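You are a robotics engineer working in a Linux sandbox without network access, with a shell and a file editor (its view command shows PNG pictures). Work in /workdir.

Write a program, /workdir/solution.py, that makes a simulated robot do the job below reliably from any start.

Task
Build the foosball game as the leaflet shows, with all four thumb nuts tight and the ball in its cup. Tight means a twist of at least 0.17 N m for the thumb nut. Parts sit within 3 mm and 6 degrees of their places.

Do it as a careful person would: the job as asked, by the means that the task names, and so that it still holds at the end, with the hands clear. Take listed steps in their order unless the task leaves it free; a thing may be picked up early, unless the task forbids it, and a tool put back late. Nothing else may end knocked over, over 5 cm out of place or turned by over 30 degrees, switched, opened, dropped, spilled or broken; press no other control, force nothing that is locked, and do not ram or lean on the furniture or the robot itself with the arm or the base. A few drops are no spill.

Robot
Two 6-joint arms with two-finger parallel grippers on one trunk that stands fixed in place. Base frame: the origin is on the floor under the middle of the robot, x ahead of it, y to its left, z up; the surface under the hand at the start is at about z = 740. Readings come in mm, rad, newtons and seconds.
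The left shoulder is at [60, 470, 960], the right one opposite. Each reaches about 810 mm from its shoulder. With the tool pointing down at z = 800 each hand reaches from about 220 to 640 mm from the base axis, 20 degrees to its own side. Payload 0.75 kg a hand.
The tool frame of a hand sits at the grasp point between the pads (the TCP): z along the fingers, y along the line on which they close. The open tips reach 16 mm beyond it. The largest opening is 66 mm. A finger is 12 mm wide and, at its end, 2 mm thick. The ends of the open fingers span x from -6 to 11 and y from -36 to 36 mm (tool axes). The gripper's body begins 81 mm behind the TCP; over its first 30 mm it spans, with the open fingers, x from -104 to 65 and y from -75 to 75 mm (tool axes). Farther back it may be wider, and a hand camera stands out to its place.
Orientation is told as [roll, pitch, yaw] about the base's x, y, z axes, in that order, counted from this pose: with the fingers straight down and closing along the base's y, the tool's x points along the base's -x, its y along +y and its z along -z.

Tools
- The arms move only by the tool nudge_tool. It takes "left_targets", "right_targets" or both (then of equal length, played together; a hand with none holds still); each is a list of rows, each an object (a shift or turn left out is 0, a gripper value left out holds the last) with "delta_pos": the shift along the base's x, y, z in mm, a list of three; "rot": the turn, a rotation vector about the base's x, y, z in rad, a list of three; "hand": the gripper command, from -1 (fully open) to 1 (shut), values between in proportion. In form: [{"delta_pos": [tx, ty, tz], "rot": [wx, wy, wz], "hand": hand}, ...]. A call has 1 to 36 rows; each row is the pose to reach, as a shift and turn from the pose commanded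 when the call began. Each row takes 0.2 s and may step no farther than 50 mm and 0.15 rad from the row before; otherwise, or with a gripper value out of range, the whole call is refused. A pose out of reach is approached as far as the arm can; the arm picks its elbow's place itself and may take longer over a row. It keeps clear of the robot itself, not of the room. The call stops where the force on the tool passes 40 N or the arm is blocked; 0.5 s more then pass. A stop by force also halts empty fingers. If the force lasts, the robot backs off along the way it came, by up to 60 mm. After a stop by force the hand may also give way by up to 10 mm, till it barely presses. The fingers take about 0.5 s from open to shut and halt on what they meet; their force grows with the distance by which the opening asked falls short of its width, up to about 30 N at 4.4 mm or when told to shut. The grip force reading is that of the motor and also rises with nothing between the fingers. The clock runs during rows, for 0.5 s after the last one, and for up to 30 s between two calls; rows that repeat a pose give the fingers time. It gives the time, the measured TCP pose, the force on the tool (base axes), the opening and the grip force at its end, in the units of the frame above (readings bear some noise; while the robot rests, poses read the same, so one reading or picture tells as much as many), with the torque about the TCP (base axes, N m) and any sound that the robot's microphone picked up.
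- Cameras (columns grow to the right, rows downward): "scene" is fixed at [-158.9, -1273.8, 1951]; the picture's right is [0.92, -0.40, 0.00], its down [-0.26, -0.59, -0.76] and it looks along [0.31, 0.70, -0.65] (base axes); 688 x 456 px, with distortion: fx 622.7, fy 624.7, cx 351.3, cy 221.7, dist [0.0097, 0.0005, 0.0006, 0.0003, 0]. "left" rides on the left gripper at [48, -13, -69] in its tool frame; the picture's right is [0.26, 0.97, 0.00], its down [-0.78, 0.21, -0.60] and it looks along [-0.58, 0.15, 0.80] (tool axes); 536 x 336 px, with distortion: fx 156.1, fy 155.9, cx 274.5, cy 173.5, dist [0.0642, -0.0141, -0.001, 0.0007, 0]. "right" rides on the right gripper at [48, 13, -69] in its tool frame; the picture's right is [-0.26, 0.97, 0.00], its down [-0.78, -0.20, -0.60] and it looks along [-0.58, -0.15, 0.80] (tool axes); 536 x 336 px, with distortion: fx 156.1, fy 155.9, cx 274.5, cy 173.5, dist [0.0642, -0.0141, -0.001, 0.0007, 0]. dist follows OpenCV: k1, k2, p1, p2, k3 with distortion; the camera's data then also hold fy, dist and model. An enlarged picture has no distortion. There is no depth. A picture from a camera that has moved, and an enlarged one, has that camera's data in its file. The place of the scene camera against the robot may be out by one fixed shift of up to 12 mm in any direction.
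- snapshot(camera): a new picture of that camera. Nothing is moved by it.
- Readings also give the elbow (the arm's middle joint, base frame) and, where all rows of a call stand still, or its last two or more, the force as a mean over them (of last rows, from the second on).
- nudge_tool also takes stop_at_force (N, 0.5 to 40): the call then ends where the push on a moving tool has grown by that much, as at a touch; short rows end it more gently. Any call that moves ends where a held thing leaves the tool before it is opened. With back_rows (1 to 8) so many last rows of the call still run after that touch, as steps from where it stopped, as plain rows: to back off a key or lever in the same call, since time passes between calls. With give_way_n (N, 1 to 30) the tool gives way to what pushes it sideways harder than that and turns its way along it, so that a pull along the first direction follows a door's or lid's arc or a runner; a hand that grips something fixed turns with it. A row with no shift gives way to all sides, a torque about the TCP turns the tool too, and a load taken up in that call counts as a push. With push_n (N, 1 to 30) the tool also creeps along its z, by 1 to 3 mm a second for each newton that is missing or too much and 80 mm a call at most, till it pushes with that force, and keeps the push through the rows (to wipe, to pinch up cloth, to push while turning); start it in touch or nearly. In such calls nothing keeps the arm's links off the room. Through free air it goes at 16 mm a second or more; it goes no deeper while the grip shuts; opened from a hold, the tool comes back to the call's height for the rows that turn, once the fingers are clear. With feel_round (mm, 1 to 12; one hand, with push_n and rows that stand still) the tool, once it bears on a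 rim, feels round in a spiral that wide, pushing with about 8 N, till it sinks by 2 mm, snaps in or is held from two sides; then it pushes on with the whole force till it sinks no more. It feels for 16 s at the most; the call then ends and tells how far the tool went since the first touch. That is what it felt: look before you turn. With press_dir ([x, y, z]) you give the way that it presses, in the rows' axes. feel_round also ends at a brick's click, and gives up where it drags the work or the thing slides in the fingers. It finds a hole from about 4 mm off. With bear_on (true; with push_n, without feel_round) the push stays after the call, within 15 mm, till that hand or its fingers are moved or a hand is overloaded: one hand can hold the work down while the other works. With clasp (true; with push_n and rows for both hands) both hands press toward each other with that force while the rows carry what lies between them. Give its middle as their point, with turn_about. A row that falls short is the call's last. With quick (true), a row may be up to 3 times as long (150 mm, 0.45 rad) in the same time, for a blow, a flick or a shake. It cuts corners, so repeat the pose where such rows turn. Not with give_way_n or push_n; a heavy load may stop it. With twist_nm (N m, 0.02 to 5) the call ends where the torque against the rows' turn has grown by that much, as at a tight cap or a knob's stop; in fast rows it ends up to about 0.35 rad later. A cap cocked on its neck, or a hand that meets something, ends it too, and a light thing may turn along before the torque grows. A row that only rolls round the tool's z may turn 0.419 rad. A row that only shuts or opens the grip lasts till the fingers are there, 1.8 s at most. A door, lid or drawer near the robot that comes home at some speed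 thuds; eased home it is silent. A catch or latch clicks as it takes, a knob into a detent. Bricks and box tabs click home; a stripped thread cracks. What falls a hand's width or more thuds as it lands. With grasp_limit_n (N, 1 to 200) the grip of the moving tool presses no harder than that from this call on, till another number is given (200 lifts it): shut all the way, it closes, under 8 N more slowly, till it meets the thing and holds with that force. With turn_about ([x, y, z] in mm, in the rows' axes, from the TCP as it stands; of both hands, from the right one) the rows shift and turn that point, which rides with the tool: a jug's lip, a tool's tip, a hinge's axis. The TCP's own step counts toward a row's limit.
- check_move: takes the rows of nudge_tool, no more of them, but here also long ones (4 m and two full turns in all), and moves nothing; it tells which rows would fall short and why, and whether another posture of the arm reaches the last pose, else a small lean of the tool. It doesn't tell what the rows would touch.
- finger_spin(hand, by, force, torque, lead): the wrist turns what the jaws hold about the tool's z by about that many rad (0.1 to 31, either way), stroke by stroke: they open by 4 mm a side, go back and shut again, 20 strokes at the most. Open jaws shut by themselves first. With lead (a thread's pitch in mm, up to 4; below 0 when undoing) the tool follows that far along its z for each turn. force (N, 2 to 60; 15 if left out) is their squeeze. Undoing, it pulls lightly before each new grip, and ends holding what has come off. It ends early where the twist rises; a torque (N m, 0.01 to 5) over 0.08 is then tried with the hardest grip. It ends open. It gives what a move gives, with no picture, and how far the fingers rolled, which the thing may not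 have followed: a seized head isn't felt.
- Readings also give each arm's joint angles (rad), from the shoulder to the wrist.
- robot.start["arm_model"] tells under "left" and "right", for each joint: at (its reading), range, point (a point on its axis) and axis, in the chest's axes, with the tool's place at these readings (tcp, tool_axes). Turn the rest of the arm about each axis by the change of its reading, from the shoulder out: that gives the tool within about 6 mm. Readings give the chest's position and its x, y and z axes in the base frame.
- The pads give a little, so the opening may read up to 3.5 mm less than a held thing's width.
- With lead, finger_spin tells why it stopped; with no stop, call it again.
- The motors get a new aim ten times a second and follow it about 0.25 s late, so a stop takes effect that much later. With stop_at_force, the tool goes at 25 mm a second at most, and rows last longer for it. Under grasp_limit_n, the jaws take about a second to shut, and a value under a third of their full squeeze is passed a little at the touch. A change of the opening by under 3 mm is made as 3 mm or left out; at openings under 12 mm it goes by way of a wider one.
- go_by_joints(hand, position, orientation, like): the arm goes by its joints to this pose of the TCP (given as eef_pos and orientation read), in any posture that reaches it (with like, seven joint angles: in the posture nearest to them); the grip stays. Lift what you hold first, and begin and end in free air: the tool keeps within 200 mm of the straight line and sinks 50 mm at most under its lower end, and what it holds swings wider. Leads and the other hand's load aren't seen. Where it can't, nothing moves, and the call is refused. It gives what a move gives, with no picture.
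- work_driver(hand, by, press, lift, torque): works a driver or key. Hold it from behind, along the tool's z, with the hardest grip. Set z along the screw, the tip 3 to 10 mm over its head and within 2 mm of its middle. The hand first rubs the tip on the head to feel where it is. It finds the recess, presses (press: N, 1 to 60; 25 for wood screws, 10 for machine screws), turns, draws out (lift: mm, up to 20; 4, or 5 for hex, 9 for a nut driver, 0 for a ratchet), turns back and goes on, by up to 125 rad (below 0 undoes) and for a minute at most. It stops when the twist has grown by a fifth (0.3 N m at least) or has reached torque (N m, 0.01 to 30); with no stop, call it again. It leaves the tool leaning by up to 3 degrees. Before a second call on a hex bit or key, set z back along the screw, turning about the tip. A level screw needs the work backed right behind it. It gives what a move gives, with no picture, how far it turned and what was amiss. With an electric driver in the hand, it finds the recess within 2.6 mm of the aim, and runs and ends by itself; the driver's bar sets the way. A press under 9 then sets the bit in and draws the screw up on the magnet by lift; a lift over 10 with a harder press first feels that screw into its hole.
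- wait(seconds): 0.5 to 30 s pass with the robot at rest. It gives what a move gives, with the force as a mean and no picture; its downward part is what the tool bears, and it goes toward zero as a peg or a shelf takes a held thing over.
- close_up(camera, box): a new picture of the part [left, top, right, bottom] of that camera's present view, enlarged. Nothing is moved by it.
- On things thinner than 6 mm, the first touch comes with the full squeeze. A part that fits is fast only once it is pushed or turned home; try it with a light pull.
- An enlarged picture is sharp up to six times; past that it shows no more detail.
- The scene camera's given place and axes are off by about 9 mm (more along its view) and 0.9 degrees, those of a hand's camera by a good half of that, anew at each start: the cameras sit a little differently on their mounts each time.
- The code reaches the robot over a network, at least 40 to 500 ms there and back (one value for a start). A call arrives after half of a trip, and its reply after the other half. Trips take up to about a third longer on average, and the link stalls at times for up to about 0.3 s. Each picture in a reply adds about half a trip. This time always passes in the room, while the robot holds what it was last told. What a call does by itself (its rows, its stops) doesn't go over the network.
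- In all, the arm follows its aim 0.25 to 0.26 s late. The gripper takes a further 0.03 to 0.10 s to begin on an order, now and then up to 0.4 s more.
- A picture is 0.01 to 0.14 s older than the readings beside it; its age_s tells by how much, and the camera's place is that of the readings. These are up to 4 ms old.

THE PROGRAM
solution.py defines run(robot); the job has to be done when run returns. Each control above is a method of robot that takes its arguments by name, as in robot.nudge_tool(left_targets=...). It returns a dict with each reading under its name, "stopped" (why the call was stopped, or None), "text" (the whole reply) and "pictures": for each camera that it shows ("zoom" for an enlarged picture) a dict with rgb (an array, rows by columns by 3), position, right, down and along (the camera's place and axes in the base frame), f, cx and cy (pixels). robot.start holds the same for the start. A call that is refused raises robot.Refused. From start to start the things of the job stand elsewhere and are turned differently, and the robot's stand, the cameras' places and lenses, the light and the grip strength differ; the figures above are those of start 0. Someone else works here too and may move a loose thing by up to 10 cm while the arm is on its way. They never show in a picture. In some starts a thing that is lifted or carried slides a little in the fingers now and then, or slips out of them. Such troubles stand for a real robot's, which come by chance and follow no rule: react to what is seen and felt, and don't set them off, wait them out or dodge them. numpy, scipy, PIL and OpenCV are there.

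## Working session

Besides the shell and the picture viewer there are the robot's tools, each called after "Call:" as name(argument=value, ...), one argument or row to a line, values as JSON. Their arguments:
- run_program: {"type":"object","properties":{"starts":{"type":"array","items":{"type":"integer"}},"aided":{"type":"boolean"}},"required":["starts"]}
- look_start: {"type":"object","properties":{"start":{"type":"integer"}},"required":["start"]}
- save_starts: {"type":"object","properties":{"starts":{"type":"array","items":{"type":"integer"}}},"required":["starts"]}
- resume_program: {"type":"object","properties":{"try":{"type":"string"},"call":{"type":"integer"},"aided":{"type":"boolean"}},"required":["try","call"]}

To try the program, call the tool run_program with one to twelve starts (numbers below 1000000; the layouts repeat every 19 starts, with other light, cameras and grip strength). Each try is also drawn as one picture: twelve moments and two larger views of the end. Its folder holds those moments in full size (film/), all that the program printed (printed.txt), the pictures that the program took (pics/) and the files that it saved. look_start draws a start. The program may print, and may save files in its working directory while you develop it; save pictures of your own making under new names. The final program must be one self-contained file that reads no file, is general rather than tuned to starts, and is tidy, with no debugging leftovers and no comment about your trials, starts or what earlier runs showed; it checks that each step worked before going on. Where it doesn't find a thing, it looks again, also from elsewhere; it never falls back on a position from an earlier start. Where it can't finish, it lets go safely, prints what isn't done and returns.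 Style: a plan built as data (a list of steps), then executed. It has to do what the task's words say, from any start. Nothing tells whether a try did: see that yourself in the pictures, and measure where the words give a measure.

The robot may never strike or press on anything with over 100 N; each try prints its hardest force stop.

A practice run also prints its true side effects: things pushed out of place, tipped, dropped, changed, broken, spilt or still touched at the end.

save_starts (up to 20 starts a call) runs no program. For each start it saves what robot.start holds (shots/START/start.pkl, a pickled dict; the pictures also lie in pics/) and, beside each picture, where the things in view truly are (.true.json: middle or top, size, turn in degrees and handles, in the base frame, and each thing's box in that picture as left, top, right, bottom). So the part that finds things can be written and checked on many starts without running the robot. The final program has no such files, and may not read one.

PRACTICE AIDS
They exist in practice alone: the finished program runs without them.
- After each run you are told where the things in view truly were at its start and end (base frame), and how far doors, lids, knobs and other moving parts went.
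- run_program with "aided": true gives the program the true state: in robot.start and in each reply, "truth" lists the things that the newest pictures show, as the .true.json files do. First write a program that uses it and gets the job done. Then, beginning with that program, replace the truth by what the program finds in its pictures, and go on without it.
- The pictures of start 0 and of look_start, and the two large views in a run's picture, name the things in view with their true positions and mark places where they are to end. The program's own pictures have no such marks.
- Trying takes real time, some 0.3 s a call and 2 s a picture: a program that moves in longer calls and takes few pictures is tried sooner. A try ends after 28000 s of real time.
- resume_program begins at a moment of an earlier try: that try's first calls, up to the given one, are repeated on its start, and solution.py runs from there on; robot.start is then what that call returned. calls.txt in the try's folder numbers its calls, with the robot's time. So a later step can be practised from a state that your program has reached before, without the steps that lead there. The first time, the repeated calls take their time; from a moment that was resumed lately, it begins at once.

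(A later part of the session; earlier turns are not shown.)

```bash
cd /workdir; ls; ls src dev runs | head -100
```

```text
dev
pics
runs
shots
solution.py
src
start0
dev:
__pycache__
aid.py
dims.py
draw.py
env.py
ex.py
fr.py
load.py
log.pkl
mont.py
ortho.py
rec.py
recs.py
state.pkl
state2.pkl
state3.pkl
state4.pkl
truth.py

runs:
002_start1
003_start1
005_start7
006_start1
007_start0
007_start5
008_start0
008_start1
008_start2
008_start3
008_start4
008_start5
009_start7
010_start0
010_start12
010_start6
010_start7
010_start9
011_start0
011_start7
012_start7
013_start7
014_start7
015_start7
016_start7
017_start7
018_start7
019_start7
020_start7
021_start7
022_start7
023_start7
024_start0
025_start0
026_start0
026_start1
026_start10
026_start12
026_start3
026_start4
026_start6
026_start9

src:
a_geometry.py
b_solids.py
c_parts.py
d_vision.py
e_kinematics.py
f_arm.py
g_calibration.py
```

```bash
cd /workdir; cat src/a_geometry.py src/b_solids.py src/c_parts.py
```

```text
"""Builds the table-top foosball game of the leaflet.

Every part is known as a small 3D model. The hand cameras fit these models to
the edges in their pictures, which tells where things lie and where the hands
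truly are. The job is a list of steps (PLAN); each is planned from what is seen,
carried out and checked. Lengths are in mm, poses are 4 x 4 matrices.
"""
import itertools
import math

import cv2
import numpy as np
from scipy.ndimage import maximum_filter1d
from scipy.optimize import least_squares
from scipy.spatial import ConvexHull
from scipy.spatial.transform import Rotation

# ---------------------------------------------------------------- poses

EX, EY, EZ = np.eye(3)
DOWN = np.diag([-1.0, 1.0, -1.0])
DEG = math.pi / 180


def unit(v):
    v = np.asarray(v, float)
    return v / np.maximum(np.linalg.norm(v, axis=-1, keepdims=True), 1e-12)


def norm(v):
    return float(np.linalg.norm(v))


def wrap(angle):
    return (angle + math.pi) % (2 * math.pi) - math.pi


def turn(vector):
    """The rotation matrix of a rotation vector."""
    return cv2.Rodrigues(np.asarray(vector, float))[0]


def turn_vector(matrix):
    return Rotation.from_matrix(matrix[:3, :3]).as_rotvec()


def swing(a, b):
    """The shortest rotation that takes direction a to direction b."""
    axis = np.cross(a, b)
    if norm(axis) < 1e-9 and np.dot(a, b) < 0:
        return turn(math.pi * unit(np.cross(a, [0.3, 0.5, 0.8])))
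    return turn(unit(axis) * math.atan2(norm(axis), np.dot(a, b)))


def pose(position=(0, 0, 0), rotation=None):
    result = np.eye(4)
    result[:3, 3] = position
    if rotation is not None:
        result[:3, :3] = rotation
    return result


def flat_pose(x, y, z, yaw=0.0):
    return pose((x, y, z), turn(EZ * yaw))


def inverse(p):
    return pose(-p[:3, :3].T @ p[:3, 3], p[:3, :3].T)


def apply(p, points):
    return np.asarray(points, float) @ p[:3, :3].T + p[:3, 3]


def shifted(p, shift):
    return pose(p[:3, 3] + shift, p[:3, :3])


def moved(p, twist):
    """The pose turned about its own origin by twist[:3] and shifted by twist[3:]."""
    return pose(p[:3, 3] + twist[3:], turn(twist[:3]) @ p[:3, :3])


def difference(a, b):
    """The twist that moves pose b to pose a."""
    return np.r_[turn_vector(a[:3, :3] @ b[:3, :3].T), a[:3, 3] - b[:3, 3]]


def between(a, b, share):
    return moved(a, difference(b, a) * share)


def yaw_of(p):
    return math.atan2(p[1, 0] - p[0, 1], p[0, 0] + p[1, 1])


def spread(turns, shifts, axes=None, about=(0, 0, 0)):
    """The covariance of a twist: standard turns (degrees) and shifts along given axes.

    The turns are about the point that lies at the offset `about` from the pose's origin.
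    """
    axes = np.eye(3) if axes is None else axes[:3, :3]
    w = (axes * np.broadcast_to(turns, 3) * DEG).T
    v = (axes * np.broadcast_to(shifts, 3)).T
    modes = np.block([[w, np.cross(about, w)], [np.zeros((3, 3)), v]])
    return modes.T @ modes


# ---------------------------------------------------------------- solids

COLOURS = {
    "table": (145, 92, 54), "wood": (165, 104, 54), "board": (160, 125, 72), "pitch": (42, 112, 50),
    "red": (185, 34, 34), "blue": (52, 96, 190), "white": (225, 226, 220), "black": (42, 42, 43),
    "rail": (42, 62, 46), "steel": (150, 148, 145), "brass": (150, 108, 30), "yellow": (225, 190, 36),
    "skin": (225, 180, 140), "hole": (16, 15, 14), "finger": (54, 54, 55), "net": (165, 155, 140)}
MATERIAL = {name: index for index, name in enumerate(COLOURS)}
FACES = 26
SAMPLE_STEP = 1.5
CORNER, SIDE, RING, LINE = range(4)


class Solid:
    """A convex piece: its planes, and samples of the edges that a picture may show of it.

    An edge sample is a row: point, tangent, two normals, radius of the rounding, kind, number.
    """

    def __init__(self, material, corners, normals, edges):
        self.material = MATERIAL[material]
        self.corners = np.asarray(corners, float)
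        normals = np.resize(normals, (FACES, 3))
        self.planes = np.c_[normals, (self.corners @ normals.T).max(0)]
        self.centre = (self.corners.min(0) + self.corners.max(0)) / 2
        self.radius = np.linalg.norm(self.corners - self.centre, axis=1).max()
        self.edges = np.vstack(edges)


def edge_rows(points, tangent, first, second, radius, kind):
    count = len(points)
    vectors = [np.broadcast_to(v, (count, 3)) for v in (tangent, first, second)]
    return np.column_stack([points, *vectors, np.full(count, radius), np.full(count, kind),
                            np.arange(count) - count // 2])


def straight_edge(a, b, first, second, radius, kind):
    a, b = np.asarray(a, float), np.asarray(b, float)
    length = norm(b - a)
    count = int((length - 2 * radius * (kind == CORNER)) / SAMPLE_STEP)
    along = (np.arange(max(count, 0)) - (count - 1) / 2) * SAMPLE_STEP
    return edge_rows((a + b) / 2 + along[:, None] * unit(b - a), unit(b - a), first, second, radius, kind)


def around(radius):
    angles = np.linspace(0, 2 * math.pi, max(12, 4 * int(math.pi * radius / SAMPLE_STEP / 2)), endpoint=False)
    return np.cos(angles)[:, None], np.sin(angles)[:, None]


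def hull(material, corners, rounding=0.0):
    corners = np.asarray(corners, float)
    shell = ConvexHull(corners)
    normals = shell.equations[:, :3]
    edges = []
    for face, neighbours in enumerate(shell.neighbors):
        for other in neighbours:
            if other > face and normals[face] @ normals[other] < 0.999:
                a, b = corners[np.intersect1d(shell.simplices[face], shell.simplices[other])]
                edges.append(straight_edge(a, b, normals[face], normals[other], rounding, CORNER))
    return Solid(material, corners, np.unique(normals.round(6), axis=0), edges)


def box(material, xs, ys, zs, rounding=0.0):
    return hull(material, list(itertools.product(xs, ys, zs)), rounding)


def cylinder(material, a, b, radius, rounding=0.0, rims=True):
    a, b = np.asarray(a, float), np.asarray(b, float)
    axis = unit(b - a)
    u, v = swing(EZ, axis).T[:2]
    angles = np.linspace(0, 2 * math.pi, FACES - 2, endpoint=False)[:, None]
    ring = np.cos(angles) * u + np.sin(angles) * v
    edges = [straight_edge(a + rounding * axis, b - rounding * axis, side * axis, axis, radius, SIDE)
             for side in (-1, 1)]
    cos, sin = around(radius)
    out = cos * u + sin * v
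    for end, normal in ((a, -axis), (b, axis)) if rims else ():
        edges.append(edge_rows(end + radius * out, np.cross(axis, out), out, normal, rounding, CORNER))
    return Solid(material, np.vstack([a + radius * ring, b + radius * ring]), np.vstack([ring, axis, -axis]), edges)


def sphere(material, centre, radius):
    out = unit([p for p in itertools.product((-1, 0, 1), repeat=3) if any(p)])
    cos, sin = around(radius)
    rim = edge_rows(np.tile(centre, (len(cos), 1)), EZ, cos * EX + sin * EY, EZ, radius, RING)
    return Solid(material, np.asarray(centre) + radius * out, out, [rim])


def painted_line(points, width):
    return np.vstack([straight_edge(a, b, EZ, EZ, width, LINE) for a, b in zip(points, points[1:])])


def painted_circle(centre, radius, width):
    cos, sin = around(radius)
    return edge_rows(centre + radius * (cos * EX + sin * EY), cos * EY - sin * EX, EZ, EZ, width, LINE)


class Shape:
    """A rigid thing made of solids."""

    def __init__(self, solids, lines=()):
        self.planes = np.array([s.planes for s in solids])
        self.centres = np.array([s.centre for s in solids])
        self.radii = np.array([s.radius for s in solids])
        self.materials = np.array([s.material for s in solids])
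        self.corners = np.vstack([s.corners for s in solids])
        self.edges = np.vstack([s.edges for s in solids] + list(lines))
        self.low, self.high = self.corners.min(0), self.corners.max(0)
        self.reach = np.linalg.norm(self.corners, axis=1).max()

    def cast(self, origin, rays):
        """For unit rays from an origin: the distance, material and normal of the first hit."""
        offsets = self.centres - origin
        along = rays @ offsets.T
        ray, solid = np.nonzero((offsets ** 2).sum(1) - along ** 2 < self.radii ** 2)
        room = (self.planes[..., 3] - self.planes[..., :3] @ origin)[solid]
        slope = np.einsum("nfk,nk->nf", self.planes[solid, :, :3], rays[ray])
        meet = room / np.where(np.abs(slope) < 1e-9, 1e-9, slope)
        entries = np.where(slope <= -1e-9, meet, -np.inf)
        face, enter = entries.argmax(1), entries.max(1)
        hit = np.nonzero((enter < np.where(slope > -1e-9, meet, np.inf).min(1)) & (enter > 0))[0]
        hit = hit[np.argsort(-enter[hit])]
        distance, material, normal = np.full(len(rays), np.inf), np.zeros(len(rays), int), np.zeros((len(rays), 3))
        distance[ray[hit]] = enter[hit]
        material[ray[hit]] = self.materials[solid[hit]]
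        normal[ray[hit]] = self.planes[solid[hit], face[hit], :3]
        return distance, material, normal

    def clearance(self, points, limit):
        """How far each point lies outside the shape, up to a limit."""
        result = np.full(len(points), float(limit))
        near = np.nonzero(((points > self.low - limit) & (points < self.high + limit)).all(1))[0]
        squares = ((points[near, None] - self.centres) ** 2).sum(2)
        point, solid = np.nonzero(squares < (self.radii + limit) ** 2)
        planes = self.planes[solid]
        outside = np.einsum("nfk,nk->nf", planes[..., :3], points[near[point]]) - planes[..., 3]
        np.minimum.at(result, near[point], outside.max(1))
        return result


def cast(bodies, origin, rays):
    """First hits of rays among (shape, pose) pairs; what misses them all counts as table."""
    distance, material = np.full(len(rays), np.inf), np.full(len(rays), MATERIAL["table"])
    normal, owner = np.tile(EZ, (len(rays), 1)), np.full(len(rays), -1)
    for index, (shape, place) in enumerate(bodies):
        offset = place[:3, 3] - origin
        near = np.nonzero(offset @ offset - (rays @ offset) ** 2 < shape.reach ** 2)[0]
        if len(near):
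            d, m, n = shape.cast(-offset @ place[:3, :3], rays[near] @ place[:3, :3])
            closer = d < distance[near]
            near = near[closer]
            distance[near], material[near], owner[near] = d[closer], m[closer], index
            normal[near] = n[closer] @ place[:3, :3].T
    return distance, material, normal, owner



# ---------------------------------------------------------------- the parts

TABLE = 740.0
BOARD = 8.0
WALL_TOP, PITCH_LEVEL, POCKET_FLOOR, ROD_LEVEL, CUP_FLOOR = 82.0, 28.0, 25.0, 73.7, 56.4
STUD, STUD_TOP, PIN_TOP = (70.0, 79.0), 103.0, 91.0
RAIL_HEIGHT, BALL_RADIUS = 12.0, 9.0
SIDES = (-1, 1)


def cabinet_shape():
    """x runs to the blue end, the cup hangs on the -y side, the origin is on the table."""
    top, pitch = WALL_TOP, PITCH_LEVEL
    solids = [box("pitch", (-135.3, 135.3), (-73, 73), (24, pitch)), box("wood", (-135, 135), (-73, 73), (16, 24)),
              box("wood", (-13.3, 13.3), (-111.7, -108.2), (53, 63.5), 0.6),
              box("wood", (-13.3, 13.3), (-88.5, -84), (53, 63.5), 0.6),
              box("wood", (-13.3, 13.3), (-111.7, -84), (53, CUP_FLOOR), 0.6)]
    lines = [painted_line([(0, -73, pitch), (0, 73, pitch)], 1.2), painted_circle(EZ * pitch, 24, 1.2)]
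    cuts = [-147] + [x + s * 4.35 for x in (-105, -35, 35, 105) for s in SIDES] + [147]
    for s in SIDES:
        wall = (s * 72.9, s * 85)
        solids += [box("wood", (-147, 147), wall, (15.6, 70.6), 1.0),
                   box("red" if s < 0 else "blue", (s * 102.45, s * 135.3), (-29.4, 29.4), (27, pitch + 0.05)),
                   box("wood", (s * 135, s * 174.4), (-33.3, 33.3), (18, POCKET_FLOOR), 1.0),
                   box("wood", (s * 168.5, s * 174.4), (-33.3, 33.3), (23, 33.6), 1.0),
                   box("wood", (s * 9.8, s * 13.3), (-111.7, -84), (53, 63.5), 0.6)]
        for a, b in zip(cuts[::2], cuts[1::2]):
            profile = ((a, 68), (b, 68), (a, top - 2.2), (b, top - 2.2), (a + 2.2, top), (b - 2.2, top))
            solids.append(hull("wood", [(x, y, z) for y in wall for x, z in profile], 0.5))
        lines.append(painted_line([(s * x, y, pitch) for x, y in
                                   ((135, 46.65), (83.7, 46.65), (83.7, -46.65), (135, -46.65))], 1.2))
        for t in SIDES:
            stud = np.array([s * STUD[0], t * STUD[1], 0])
            solids += [box("wood", (s * 134.8, s * 147), (t * 27.7, t * 76), (15.6, top), 1.0),
                       box("wood", (s * 145, s * 174.4), (t * 27.5, t * 33.3), (23, 33.6), 1.0),
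                       box("wood", (s * 122, s * 147), (t * 60, t * 85), (0, 16), 1.0),
                       cylinder("steel", stud + EZ * (top - 1), stud + EZ * STUD_TOP, 3.05, 1.0),
                       cylinder("brass", (s * 141, t * 43, top - 1), (s * 141, t * 43, PIN_TOP), 2.55, 2.0)]
    return Shape(solids, lines)


def goal_shape():
    """Open toward -x."""
    solids = [box("white", (-16, 16), (-27, 27), heights, 0.6) for heights in ((0, 3), (47, 50))]
    solids.append(box("net", (14, 15.5), (-24, 24), (3, 47)))
    for s in SIDES:
        solids.append(box("net", (-13, 13), (s * 25, s * 26.5), (3, 47)))
        solids += [box("white", (t * 13, t * 16), (s * 24, s * 27), (1, 49), 0.6) for t in SIDES]
    return Shape(solids)


def nut_shape():
    return Shape([cylinder("black", EZ * 4.8, EZ * 16, 12, 0.2), cylinder("brass", EZ * 0, EZ * 4.8, 7.7, 0.2),
                  cylinder("hole", EZ * -0.05, EZ * 16.05, 3.25)])


def bar_shape(colour):
    """Along x."""
    solids = [box(colour, (-54, 54), (-8, 8), (0, 10.8), 0.8), cylinder("steel", (-33, 0, 19.5), (33, 0, 19.5), 1.2)]
    for s in SIDES:
        solids += [box(colour, (s * 30.8, s * 34.8), (-2.6, 2.6), (10, 25), 0.6),
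                   cylinder("hole", (s * 43, 0, -0.05), (s * 43, 0, 10.85), 3.0)]
    solids += [cylinder("white", (x - 3.9, 0, 19.5), (x + 3.9, 0, 19.5), 5, 3.8) for x in range(-18, 19, 9)]
    return Shape(solids)


def rail_shape():
    return Shape([box("rail", (-147, 147), (-9, 9), (0, RAIL_HEIGHT), 0.8)]
                 + [cylinder("hole", (s * STUD[0], 0, -0.05), (s * STUD[0], 0, RAIL_HEIGHT + 0.05), 3.4) for s in SIDES])


def rod_shape(colour, men):
    """Along x with the handle at -x; the origin is on the axis, between the bumpers."""
    solids = [cylinder("steel", EX * -108, EX * 110.5, 3, 0.3), cylinder(colour, EX * -160, EX * -108, 8.4, 1.5)]
    solids += [cylinder("black", EX * (s * 57 - 3.1), EX * (s * 57 + 3.1), 6.3, 1.0) for s in SIDES]
    for x in men:
        solids += [box(colour, (x - 8.7, x + 8.7), (-5.5, 5.5), (-14.3, 7.5), 2.0),
                   box("white", (x - 7, x + 7), (-4.8, 4.8), (-24.5, -13.3), 1.5),
                   box(colour, (x - 4.7, x + 4.7), (-3.6, 3.6), (-38, -23.5), 1.0),
                   box("black", (x - 5.3, x + 5.3), (-5, 5), (-44, -38), 1.0), sphere("skin", (x, 0, 12), 6)]
    return Shape(solids)


def finger_shape(margin=0.0):
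    """The finger on the +y side, with its tip's inner face at y = 0."""
    m = margin
    return Shape([hull("finger", [(x, y, 16 + m) for x in (-2.2 - m, 7.6 + m) for y in (-m, 1.7 + m)]
                       + [(x, y, -44) for x in (-21.4 - m, 20.5 + m) for y in (4.7 - m, 25 + m)])])


CABINET = cabinet_shape()
FINGER, FINGER_SHADOW = finger_shape(), finger_shape(1.5)
```

```bash
cd /workdir; cat src/d_vision.py src/e_kinematics.py
```

```text
# ---------------------------------------------------------------- pictures

def features(rgb):
    """Red against green, blue against green, and brightness, all as logarithms."""
    r, g, b = np.moveaxis(np.log(np.asarray(rgb, np.float32) + 10), -1, 0)
    return np.stack([r - g, b - g, (r + g + b) / 5], -1)


LOOKS = features(list(COLOURS.values()))


class View:
    """One picture, without distortion, and the pose of its camera (x right, y down, z along)."""

    def __init__(self, picture):
        rgb = np.asarray(picture["rgb"])
        self.f, self.centre = float(picture["f"]), np.array([picture["cx"], picture["cy"]], float)
        self.size = np.array(rgb.shape[1::-1])
        if np.any(picture.get("dist", 0)):
            given = np.array([[self.f, 0, self.centre[0]], [0, picture.get("fy", self.f), self.centre[1]], [0, 0, 1]])
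            wanted = np.array([[self.f, 0, self.centre[0]], [0, self.f, self.centre[1]], [0, 0, 1]])
            maps = cv2.initUndistortRectifyMap(given, np.asarray(picture["dist"], float), None, wanted,
                                               tuple(self.size), cv2.CV_32FC1)
            rgb = cv2.remap(rgb, *maps, cv2.INTER_LINEAR, borderMode=cv2.BORDER_REPLICATE)
        self.rgb = rgb
        self.image = features(cv2.GaussianBlur(rgb.astype(np.float32), (0, 0), 0.7))
        axes = np.array([picture["right"], picture["down"], picture["along"]], float).T
        self.pose = pose(picture["position"], Rotation.from_matrix(axes).as_matrix())
        self.fingers = []

    @property
    def eye(self):
        return self.pose[:3, 3]

    def project(self, points):
        local = (np.asarray(points, float) - self.eye) @ self.pose[:3, :3]
        depth = local[..., 2]
        return local[..., :2] / np.maximum(depth, 1.0)[..., None] * self.f + self.centre, depth

    def rays(self, pixels):
        flat = (np.asarray(pixels, float) - self.centre) / self.f
        return unit(np.concatenate([flat, np.ones(flat.shape[:-1] + (1,))], -1) @ self.pose[:3, :3].T)

    def on_level(self, pixels, height):
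        rays = self.rays(pixels)
        return self.eye + rays * ((height - self.eye[2]) / np.minimum(rays[..., 2:], -0.02))

    def shows(self, pixels, margin=2):
        return ((pixels > margin) & (pixels < self.size - 1 - margin)).all(-1)

    def sample(self, pixels):
        pixels = np.asarray(pixels, np.float32)
        return cv2.remap(self.image, pixels[..., 0], pixels[..., 1], cv2.INTER_LINEAR, borderMode=cv2.BORDER_REPLICATE)

    def blockers(self):
        return [(shape, self.pose @ place) for shape, place in self.fingers]


class Outline:
    """The edge points of a shape that a view should show, and how each should look."""

    def __init__(self, view, shape, place, others=(), most=500):
        self.view = view
        rows = shape.edges
        eye = apply(inverse(place), view.eye)
        point, tangent, first, second = rows[:, 0:3], rows[:, 3:6].copy(), rows[:, 6:9], rows[:, 9:12]
        radius, kind, number = rows[:, 12:13], rows[:, 13], rows[:, 14].astype(int)
        sight = eye - point
        facing_first, facing_second = (sight * first).sum(1) > 0, (sight * second).sum(1) > 0
        across = unit(np.cross(tangent, sight))

        middle = unit(first + second)
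        outward = across * np.sign((across * middle).sum(1, keepdims=True))
        outward = np.where((facing_first & facing_second)[:, None], middle, outward)
        inset = (first + second) / (1 + (first * second).sum(1, keepdims=True) + 1e-6)
        seen = np.where((kind == CORNER)[:, None], point + radius * (outward - inset), point)

        curved = (kind == SIDE) | (kind == RING)
        toward = unit(sight - (kind == SIDE)[:, None] * tangent * (sight * tangent).sum(1, keepdims=True))
        u = unit(np.cross(toward, [0.36, 0.48, 0.8]))
        outward = np.where((kind == RING)[:, None], first[:, :1] * u + first[:, 1:2] * np.cross(toward, u),
                           np.cross(first, toward))
        sine = np.clip(radius / np.maximum((sight * toward).sum(1, keepdims=True), 1e-6), 0, 1)
        seen = np.where(curved[:, None], point + radius * (outward * np.sqrt(1 - sine ** 2) + toward * sine), seen)
        tangent[kind == RING] = np.cross(toward, outward)[kind == RING]
        sharp = np.where(curved[:, None], seen, point)

        pixel, depth = view.project(apply(place, seen))
        step = view.project(apply(place, seen + tangent * SAMPLE_STEP))[0] - pixel
        length = np.linalg.norm(step, axis=1)
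        keep = (curved | facing_first | facing_second) & (depth > 20) & view.shows(pixel) & (length > 0.08)
        spacing = max(3.0, length[keep].sum() / (2.5 * most))
        keep &= number % np.ceil(spacing / np.maximum(length, 0.08)).astype(int) == 0
        seen, sharp, pixel, depth, kind = seen[keep], apply(place, sharp[keep]), pixel[keep], depth[keep], kind[keep]
        normal = unit(step[keep]) @ np.array([[0.0, 1.0], [-1.0, 0.0]])
        width = radius[keep, 0] * view.f / depth

        count = len(seen)
        base = view.project(sharp)[0]
        aside = normal * np.where(curved[keep], 1.5 + 0.12 * width, 1.5)[:, None]
        rays = view.rays(np.vstack([base, base - aside, base + aside]))
        bodies = [(shape, place)] + list(others) + view.blockers()
        distance, material, facing, owner = (v.reshape((3, count) + v.shape[1:]) for v in cast(bodies, view.eye, rays))
        own = np.linalg.norm(sharp - view.eye, axis=1)
        slack = np.where(curved[keep], 0.8 + 0.6 * radius[keep, 0], 0.6)
        hidden = ((owner[1:] != 0) & (distance[1:] < own - 4)).any(0)
        change = LOOKS[material[2]] - LOOKS[material[1]]
        contrast = np.linalg.norm(change, axis=1)
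        crease = (facing[1] * facing[2]).sum(1) < 0.8
        stepped = np.abs(np.minimum(distance[1], 1e4) - np.minimum(distance[2], 1e4)) > 12
        keep = (distance[0] > own - slack) & ~hidden & ((contrast > 0.3) | crease | stepped | (kind == LINE))

        self.points, self.normal, self.width = seen[keep], normal[keep], width[keep]
        self.line, self.plain = kind[keep] == LINE, (contrast[keep] <= 0.3) & (kind[keep] != LINE)
        change = np.where(self.line[:, None], LOOKS[MATERIAL["white"]] - LOOKS[MATERIAL["pitch"]], change[keep])
        contrast = np.maximum(np.linalg.norm(change, axis=1), 1e-6)
        self.direction = change / contrast[:, None]
        self.expected = np.select([self.plain, self.line], [0.12, np.clip(self.width / 5, 0.1, 0.5)], 0.45 * contrast)
        self.weight = np.where(self.plain, 0.35, 1.0)

    def __len__(self):
        return len(self.points)

    def profiles(self, place, radius):
        """How much the picture looks like each edge, at whole pixels along its normal."""
        pixel = self.view.project(apply(place, self.points))[0]
        gap = np.where(self.line, np.maximum(1.8, self.width), 1.2)[:, None, None]
        centres = pixel[:, None] + np.arange(-radius, radius + 1)[:, None] * self.normal[:, None]
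        along = (self.normal @ np.array([[0.0, -1.2], [1.2, 0.0]]))[:, None]
        before, here, after = (
            (self.view.sample(centres + side * gap * self.normal[:, None] + along)
             + self.view.sample(centres + side * gap * self.normal[:, None] - along)) / 2 for side in (-1, 0, 1))
        change = np.where(self.line[:, None, None], here - (before + after) / 2, after - before)
        response = np.einsum("nsk,nk->ns", change, self.direction)
        response[self.plain] = np.linalg.norm(change[self.plain], axis=2) - 0.02
        return np.maximum(response / self.expected[:, None], 0) * self.view.shows(centres, 1)

    def slopes(self, place):
        """How far each point moves along its normal, in pixels, for each part of a twist."""
        view = self.view
        world = apply(place, self.points)
        pixel, depth = view.project(world)
        back = -(self.normal * (pixel - view.centre)).sum(1, keepdims=True)
        gradient = np.hstack([self.normal * view.f, back]) @ view.pose[:3, :3].T / depth[:, None]
        return np.hstack([np.cross(world - place[:3, 3], gradient), gradient])

    def matches(self, place, radius):
        """The offset of the best edge near each point, and its strength from 0 to 1."""
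        profile = self.profiles(place, radius + 1)
        inner = profile[:, 1:-1]
        peak = (inner >= profile[:, :-2]) & (inner > profile[:, 2:])
        nearness = np.exp(-0.5 * (np.arange(-radius, radius + 1) / (0.8 * radius)) ** 2)
        best = (np.tanh(inner) * peak * nearness).argmax(1)
        rows = np.arange(len(best))
        low, top, high = (profile[rows, best + k] for k in range(3))
        fine = np.clip((high - low) / np.maximum(2 * (2 * top - low - high), 1e-6), -0.5, 0.5)
        return best - radius + fine, np.clip(1.6 * top - 0.3, 0, 1) * peak[rows, best]


class Fit:
    """A fitted pose; `share` of its `count` expected edge points were found."""

    def __init__(self, place, share=0.0, count=0.0, information=None):
        self.pose, self.share, self.count = place, share, count
        self.information = np.zeros((6, 6)) if information is None else information


def search(outlines, place, root, offset):
    """The best node of a grid over the doubt that is left, and the doubt that remains after it."""
    slopes = np.vstack([o.slopes(place) for o in outlines]) @ root
    values, vectors = np.linalg.eigh(slopes.T @ slopes / len(slopes))
    sizes = np.sqrt(np.maximum(values, 1e-9))
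    step = 1.5
    while np.prod(2 * np.floor(2.2 * sizes / step + 0.3) + 1) > 4000:
        step *= 1.15
    halves = np.floor(2.2 * sizes / step + 0.3)
    nodes = np.stack(np.meshgrid(*[np.arange(-h, h + 1) * step / s for h, s in zip(halves, sizes)]), -1).reshape(-1, 6)
    nodes = nodes[(nodes ** 2).sum(1) < 9] @ vectors.T
    radius = int(min(3 * norm(sizes) + step + 2, 110))
    profiles = np.vstack([np.minimum(o.profiles(place, radius), 1) * o.weight[:, None] for o in outlines])
    profiles = maximum_filter1d(profiles, 2 * int(step * 0.6) + 1, axis=1)
    profiles = cv2.blur(profiles.astype(np.float32), (2 * int(step * 0.5) + 1, 1))
    index = np.clip(np.rint(nodes @ slopes.T).astype(int) + radius, 0, 2 * radius)
    score = profiles[np.arange(len(slopes)), index].mean(1) - 0.006 * ((nodes + offset) ** 2).sum(1)
    return root @ nodes[score.argmax()], root @ vectors * np.minimum(1, 0.7 * step / sizes), norm(np.minimum(sizes, step))


def fit(views, shape, start, doubt, others=(), most=450):
    """Fits a shape to the edges in the views, from a start pose whose twist has the covariance `doubt`."""
    doubt = doubt + spread(0.01, 0.01)
    prior, first_root = np.linalg.inv(doubt), np.linalg.cholesky(doubt)
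    place, root = start, first_root

    def look(points):
        found = (Outline(view, shape, place, others, points) for view in views)
        return [o for o in found if len(o) >= 4]

    for _ in range(4):
        outlines = look(min(most, 220))
        if not outlines:
            return Fit(start)
        twist, root, left = search(outlines, place, root, np.linalg.solve(first_root, difference(place, start)))
        place = moved(place, twist)
        if left < 4.5:
            break
    for stage, (radius, scale) in enumerate(((5, 2.0), (4, 1.2), (3, 0.8), (3, 0.6))):
        if stage % 2 == 0:
            outlines = look(most)
            if not outlines:
                return Fit(start)
        offset, strength = np.hstack([o.matches(place, radius) for o in outlines])
        slopes = np.vstack([o.slopes(place) for o in outlines])
        trust = np.hstack([o.weight for o in outlines])
        gain = min(1.0, 40 / max((trust * strength).sum(), 1)) / 0.5 ** 2
        twist, away = np.zeros(6), difference(place, start)
        for _ in range(4):
            weight = gain * trust * strength / (1 + ((offset - slopes @ twist) / scale) ** 2)
            information = slopes.T @ (slopes * weight[:, None])
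            twist = np.linalg.solve(information + prior, slopes.T @ (weight * offset) - prior @ away)
        place = moved(place, twist)
    found = strength * np.exp(-0.5 * ((offset - slopes @ twist) / 1.3) ** 2)
    return Fit(place, float(found @ trust / trust.sum()), float(trust.sum()), information)


# ---------------------------------------------------------------- arm geometry

class Linkage:
    """The six joints of an arm: base, shoulder, elbow, forearm roll, wrist pitch, wrist roll."""

    def __init__(self, model, chest):
        points = np.array(model["point"], float)
        self.shoulder = points[1] + np.round(chest)
        self.upper, self.fore = norm(points[3] - points[1]), norm(points[5] - points[3])
        self.hand = norm(model["tcp"] - points[5])
        self.roll_limit = model["range"][6][1] - 0.08

    def wrist(self, tool):
        return tool[..., :3, 3] - self.hand * tool[..., :3, 2]

    def angles(self, tool):
        """Joint angles for one tool pose or an array of them, elbow up."""
        x, y, z = np.moveaxis(self.wrist(tool) - self.shoulder, -1, 0)
        base, rise = np.arctan2(y, x), np.arctan2(z, np.hypot(x, y))
        span = np.minimum(np.sqrt(x * x + y * y + z * z), self.upper + self.fore - 1e-3)
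        excess = self.upper ** 2 - self.fore ** 2
        upper = rise + np.arccos(np.clip((span ** 2 + excess) / (2 * self.upper * span), -1, 1))
        fore = rise - np.arccos(np.clip((span ** 2 - excess) / (2 * self.fore * span), -1, 1))
        side = np.stack([-np.sin(base), np.cos(base), 0 * base], -1)
        ahead = np.stack([np.cos(fore) * np.cos(base), np.cos(fore) * np.sin(base), np.sin(fore)], -1)
        fingers = tool[..., :3, 2]
        hinge = unit(np.cross(ahead, fingers))
        twist = np.arctan2((np.cross(side, hinge) * ahead).sum(-1), (side * hinge).sum(-1))
        pitch = np.arccos(np.clip((ahead * fingers).sum(-1), -1, 1))
        roll = np.arctan2((hinge * tool[..., :3, 0]).sum(-1), (hinge * tool[..., :3, 1]).sum(-1))
        return np.stack([base, -upper, upper - fore, twist, pitch, roll], -1)

    def room(self, tool):
        """How well a pose can be reached, roughly in mm to spare; below 0 it cannot."""
        angles = self.angles(tool)
        span = np.linalg.norm(self.wrist(tool) - self.shoulder, axis=-1)
        return np.minimum.reduce([self.upper + self.fore - 9 - span, span - 170, (-0.19 - angles[..., 1]) * 150,
                                  (angles[..., 4] - 0.3) * 150, (2.1 - angles[..., 4]) * 150,
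                                  (self.roll_limit - np.abs(angles[..., 5])) * 150,
                                  (1.7 - np.abs(angles[..., 3])) * 150, (1.8 - np.abs(angles[..., 0])) * 150])

    def chain(self, angles):
        """The tool pose, and each joint's axis and a point on it."""
        rotation, point, axes, points = np.eye(3), self.shoulder.copy(), [], []
        for angle, axis, length in zip(angles, (EZ, EY, EY, EX, EY, EX), (0, self.upper, self.fore, 0, self.hand, 0)):
            axes.append(rotation @ axis)
            points.append(point)
            rotation = rotation @ turn(axis * angle)
            point = point + length * rotation[:, 0]
        return pose(point, rotation @ turn(EY * math.pi / 2)), np.array(axes), np.array(points)

    def tool(self, angles):
        return self.chain(angles)[0]

    def jacobian(self, angles):
        tool, axes, points = self.chain(angles)
        return np.vstack([axes.T, np.cross(axes, tool[:3, 3] - points).T])

    def sag(self, angles):
        """Gravity's torque on each joint, in kg m."""
        tool, axes, points = self.chain(angles)
        masses = ((0.8, 1, (points[1] + points[2]) / 2), (0.7, 2, (points[2] + points[4]) / 2),
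                  (0.8, 5, tool[:3, 3] - 110 * tool[:3, 2] - 10 * tool[:3, 0]))
        torque = np.zeros(6)
        for mass, last, centre in masses:
            torque[:last + 1] += mass * np.cross(centre - points, axes)[:last + 1, 2]
        return torque / 1000
```

```bash
cd /workdir; cat src/f_arm.py src/g_calibration.py
```

```text
# ---------------------------------------------------------------- an arm with its camera

OPEN = 66.0
MIRROR = np.diag([1.0, -1.0, 1.0, 1.0])
DEAD_BAND = np.array([0.12, 0.15, 0.13, 0.17, 0.22, 0.16]) * DEG
DROOP, DRAG = 1.5 * DEG, 0.9 * DEG
ROW_SHIFT, ROW_TURN, CALL_ROWS = 48.0, 0.145, 36
ERROR_SIZES = np.r_[[0.3 * DEG] * 3, [1.5] * 3, [2 * DEG] * 6, [1.0 * DEG] * 3, [0.8 * DEG] * 3, [6.0, 6.0, 9.0]]


class Trouble(Exception):
    """Something did not go as planned; the step may be tried again."""


class Arm:
    """Moves one hand in true coordinates.

    The readings are off by `errors`: a twist of the base, six joint offsets, the give of
    three joints under weight, and a twist of the camera on its mount.
    """

    def __init__(self, robot, side):
        self.robot, self.side, self.sign = robot, side, 1 if side == "left" else -1
        self.link = Linkage(robot.start["arm_model"][side], robot.start["chest position"])
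        self.lens = {key: value for key, value in robot.start["pictures"][side].items() if key != "rgb"}
        self.blank = View(robot.start["pictures"][side])
        self.errors, self.error_doubt = np.zeros(len(ERROR_SIZES)), np.diag(ERROR_SIZES ** 2)
        self.slack, self.load = np.zeros(6), None
        self.note(robot.start)
        self.aim = self.read.copy()
        self.given_mount = inverse(self.link.tool(self.read)) @ self.blank.pose

    def note(self, reply):
        side = self.side
        tool = pose(reply[f"{side}_eef_pos"], Rotation.from_euler("xyz", reply[f"{side}_orientation"]).as_matrix() @ DOWN)
        self.read = self.link.angles(tool) + self.slack
        self.opening, self.reply, self.just_read = float(reply[f"{side}_opening"]), reply, True
        return reply

    # From readings to true poses and back.

    @property
    def base(self):
        shoulder = pose(self.link.shoulder)
        return moved(shoulder, self.errors[:6]) @ inverse(shoulder)

    @property
    def mount(self):
        return moved(self.given_mount, self.errors[15:])

    def offsets(self, read):
        give = np.zeros(6)
        give[[1, 2, 4]] = self.errors[12:15] * self.link.sag(read)[[1, 2, 4]]
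        return self.errors[6:12] + give

    def tool_at(self, read):
        return self.base @ self.link.tool(read + self.offsets(read))

    @property
    def tool(self):
        return self.tool_at(self.read)

    def reading_for(self, tool):
        angles = self.link.angles(inverse(self.base) @ tool)
        return angles - self.offsets(angles - self.errors[6:12])

    def levers(self, read, point):
        """The twist that each error gives to something at this point that rides on the camera."""
        tool, axes, points = self.link.chain(read + self.offsets(read))
        base, tool = self.base, self.base @ tool

        def hinges(directions, through):
            return np.vstack([directions.T, np.cross(directions, point - through).T])

        def slides(directions):
            return np.vstack([np.zeros((3, 3)), directions.T])

        joints = hinges(axes @ base[:3, :3].T, apply(base, points))
        return np.hstack([hinges(np.eye(3), self.link.shoulder), slides(np.eye(3)), joints,
                          (joints * self.link.sag(read))[:, [1, 2, 4]],
                          hinges(tool[:3, :3].T, (tool @ self.mount)[:3, 3]), slides(tool[:3, :3].T)])

    def doubt(self, point):
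        """How far off something at this point may appear in the camera."""
        levers = self.levers(self.read, point)
        return levers @ self.error_doubt @ levers.T + spread(0.3, 1.2, about=self.tool[:3, 3] - point)

    # Pictures.

    def fingers(self, shape=FINGER_SHADOW):
        return [(shape, flip @ pose(EY * self.opening / 2)) for flip in (np.eye(4), MIRROR)]

    def look(self, points=None):
        """A view from the hand's camera, enlarged on these points."""
        if points is None:
            picture = self.robot.snapshot(camera=self.side)["pictures"][self.side]
        else:
            picture = self.robot.close_up(camera=self.side, box=self.frame(points))["pictures"]["zoom"]
        view = View(picture)
        read = self.link.angles(view.pose @ inverse(self.given_mount))
        if self.just_read:
            self.slack = self.slack + read - self.read
        self.read, self.just_read = read, False
        view.read, view.pose = read, self.tool @ self.mount
        view.fingers = [(shape, inverse(self.mount) @ place) for shape, place in self.fingers()]
        return view

    def frame(self, points):
        """The box of the camera's picture that holds these points."""
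        size = self.blank.size
        local = apply(inverse(self.tool @ self.mount), points)
        flat = np.clip(local[:, :2] / np.maximum(local[:, 2:], 15), -1.8, 1.8)
        squares = np.minimum((flat ** 2).sum(1, keepdims=True), 3)
        k1, k2 = np.asarray(self.lens.get("dist", (0, 0)))[:2]
        pixels = np.clip(flat * (1 + k1 * squares + k2 * squares ** 2) * self.blank.f + self.blank.centre, 0, size)
        low, high = pixels.min(0), pixels.max(0)
        half = size / 2 * np.clip(((high - low + 8) / size).max(), 1 / 6, 0.98)
        middle = np.clip((low + high) / 2, half, size - half)
        return [float(v) for v in (*(middle - half), *(middle + half))]

    # Moves.

    def lead(self, read, way):
        """How far the command has to run ahead of joints that move this way."""
        sag = self.link.sag(read)
        return way * (DEAD_BAND + DRAG * np.abs(sag)) - DROOP * sag

    def follow(self, path, opening=None, free=True, **options):
        """Leads the joints through these readings. In free air, what they miss corrects later commands."""
        track = np.vstack([self.read, path])
        ways = np.clip((track[1:] - track[np.maximum(np.arange(len(path)) - 2, 0)]) / (0.04 * DEG), -1, 1)
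        self.command([read + self.lead(read, way) for read, way in zip(path, ways)], opening, **options)
        if free:
            self.aim += np.where(np.abs(ways[-1]) == 1, 0.7, 0) * (self.read - path[-1])

    def command(self, aims, opening=None, **options):
        rows = []
        for before, after in zip([self.aim] + aims, aims):
            step = difference(self.link.tool(after), self.link.tool(before))
            count = int(max(norm(step[:3]) / ROW_TURN, norm(step[3:]) / ROW_SHIFT) * 1.03) + 1
            rows += [before + (after - before) * (k + 1) / count for k in range(count)]
        for first in range(0, len(rows), CALL_ROWS):
            chunk, origin = rows[first:first + CALL_ROWS], self.link.tool(self.aim)
            steps = [difference(self.link.tool(aim), origin) for aim in chunk]
            targets = [{"delta_pos": step[3:].tolist(), "rot": step[:3].tolist()} for step in steps]
            if opening is not None:
                targets[0]["hand"] = float(np.clip(1 - 2 * opening / OPEN, -1, 1))
            reply = self.note(self.robot.nudge_tool(**{f"{self.side}_targets": targets}, **options))
            self.aim = chunk[-1].copy()
            if reply["stopped"]:
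                self.aim = self.read.copy()
                raise Trouble(f"the {self.side} arm was stopped: {reply['stopped']}")

    def line(self, start, end, step=40.0):
        """Readings along a straight line between two tool poses."""
        twist = difference(end, start)
        count = int(max(norm(twist[3:]) / step, norm(twist[:3]) / min(0.13, step * 0.01))) + 1
        return [self.reading_for(moved(start, twist * (k + 1) / count)) for k in range(count)]

    def arc(self, start, end):
        """Readings along the way on which all joints turn evenly between two tool poses."""
        a, b = self.reading_for(start), self.reading_for(end)
        marks = [self.link.tool(a + (b - a) * share) for share in np.linspace(0, 1, 9)]
        steps = np.array([difference(p, q) for p, q in zip(marks[1:], marks)])
        count = int(8 * max(np.linalg.norm(steps[:, :3], axis=1).max() / 0.135,
                            np.linalg.norm(steps[:, 3:], axis=1).max() / 42)) + 1
        return [a + (b - a) * (k + 1) / count for k in range(count)]

    def glide(self, tool, step=40.0, **options):
        self.follow(self.line(self.tool, tool, step), **options)

    def grip(self, opening, **options):
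        self.command([self.aim], opening, **options)

    def room(self, tool):
        return self.link.room(self.link.tool(self.reading_for(tool)))

    def sweep(self, tool, **options):
        self.follow(self.arc(self.tool, tool), **options)

    def viewpoint(self, target, distance, roll=0.0, lean=0.0, side=0.0):
        """A tool pose from which the camera faces the target; it leans farther where the reach demands."""
        x, y, _ = target - self.link.shoulder
        ahead = self.mount[:3, 3] + distance * unit([-0.32, 0.05 * self.sign, 0.95])
        for tilt in np.arange(lean, 62 * DEG, 4 * DEG):
            rotation = turn(EZ * math.atan2(y, x)) @ turn(EX * side) @ turn(-EY * tilt) @ turn(EZ * roll) @ DOWN
            tool = pose(target - rotation @ ahead, rotation)
            if self.room(tool) > 15:
                return tool
        return None


# ---------------------------------------------------------------- where the hands truly are

class Calibration:
    """Finds both arms' errors from sightings of the resting cabinet and of the hands' own fingers."""

    def __init__(self, arms, cabinet):
        self.arms, self.cabinet, self.sightings = arms, cabinet, []

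    def add(self, arm, view, found, fingers=False):
        offset = arm.tool[:3, 3] - found.pose[:3, 3]
        floor = spread(0.3, 0.3) if fingers else spread(0.1, 0.4, about=offset)
        weight = np.linalg.inv(np.linalg.inv(found.information + np.eye(6) * 1e-6) + floor)
        self.sightings.append((arm, view.read, inverse(view.pose) @ found.pose, weight, fingers))
        for _ in range(3):
            self.improve()

    def improve(self):
        size = len(ERROR_SIZES)
        prior = np.r_[np.tile(ERROR_SIZES, 2), 1.0, 200.0, 200.0] ** -2
        normal, pull = np.diag(prior), -prior * np.r_[self.arms[0].errors, self.arms[1].errors, 0, 0, 0]
        self.misses = []
        for arm, read, seen, weight, fingers in self.sightings:
            tool = arm.tool_at(read)
            place = tool @ arm.mount @ seen
            levers, slopes = arm.levers(read, place[:3, 3]), np.zeros((6, len(prior)))
            if fingers:
                levers[:, :15] = 0
            else:
                slopes[2:5, -3:] = -np.eye(3)
            first = size * self.arms.index(arm)
            slopes[:, first:first + size] = levers
            miss = difference(tool if fingers else self.cabinet, place)
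            self.misses.append(miss)
            trusted = slopes.T @ weight / (1 + miss @ weight @ miss / 40)
            normal, pull = normal + trusted @ slopes, pull + trusted @ miss
        doubt = np.linalg.inv(normal)
        change = doubt @ pull
        for index, arm in enumerate(self.arms):
            part = slice(size * index, size * index + size)
            arm.errors, arm.error_doubt = arm.errors + change[part], doubt[part, part]
        self.cabinet = moved(self.cabinet, np.r_[0, 0, change[-3:], 0])
        self.cabinet_doubt = np.zeros((6, 6))
        self.cabinet_doubt[2:5, 2:5] = doubt[-3:, -3:]

    def sight_cabinet(self, arm, extra=0.0):
        view = arm.look(apply(self.cabinet, CABINET.corners))
        doubt = 2 * arm.doubt(self.cabinet[:3, 3]) + extra + (self.cabinet_doubt if self.sightings else 0)
        found = fit([view], CABINET, self.cabinet, doubt)
        record("cabinet", view, [(CABINET, found.pose)], share=found.share)
        if found.share > 0.5 and found.count > 60:
            self.add(arm, view, found)
        return found

    def sight_fingers(self, arm):
        halves = [apply(place, FINGER.corners) for _, place in arm.fingers()]
        pair = Shape([hull("finger", corners) for corners in halves])
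        tips = np.vstack(halves)
        view = arm.look(apply(arm.tool, tips * [1, 1.15, 0] + EZ * np.where(tips[:, 2:] > 0, 30, -12)))
        view.fingers = []
        levers = arm.levers(arm.read, arm.tool[:3, 3])[:, 15:]
        found = fit([view], pair, arm.tool, 2 * levers @ arm.error_doubt[15:, 15:] @ levers.T + spread(0.3, 0.7))
        record("fingers", view, [(pair, found.pose)], share=found.share)
        if found.share > 0.35:
            self.add(arm, view, found, fingers=True)
        return found
```

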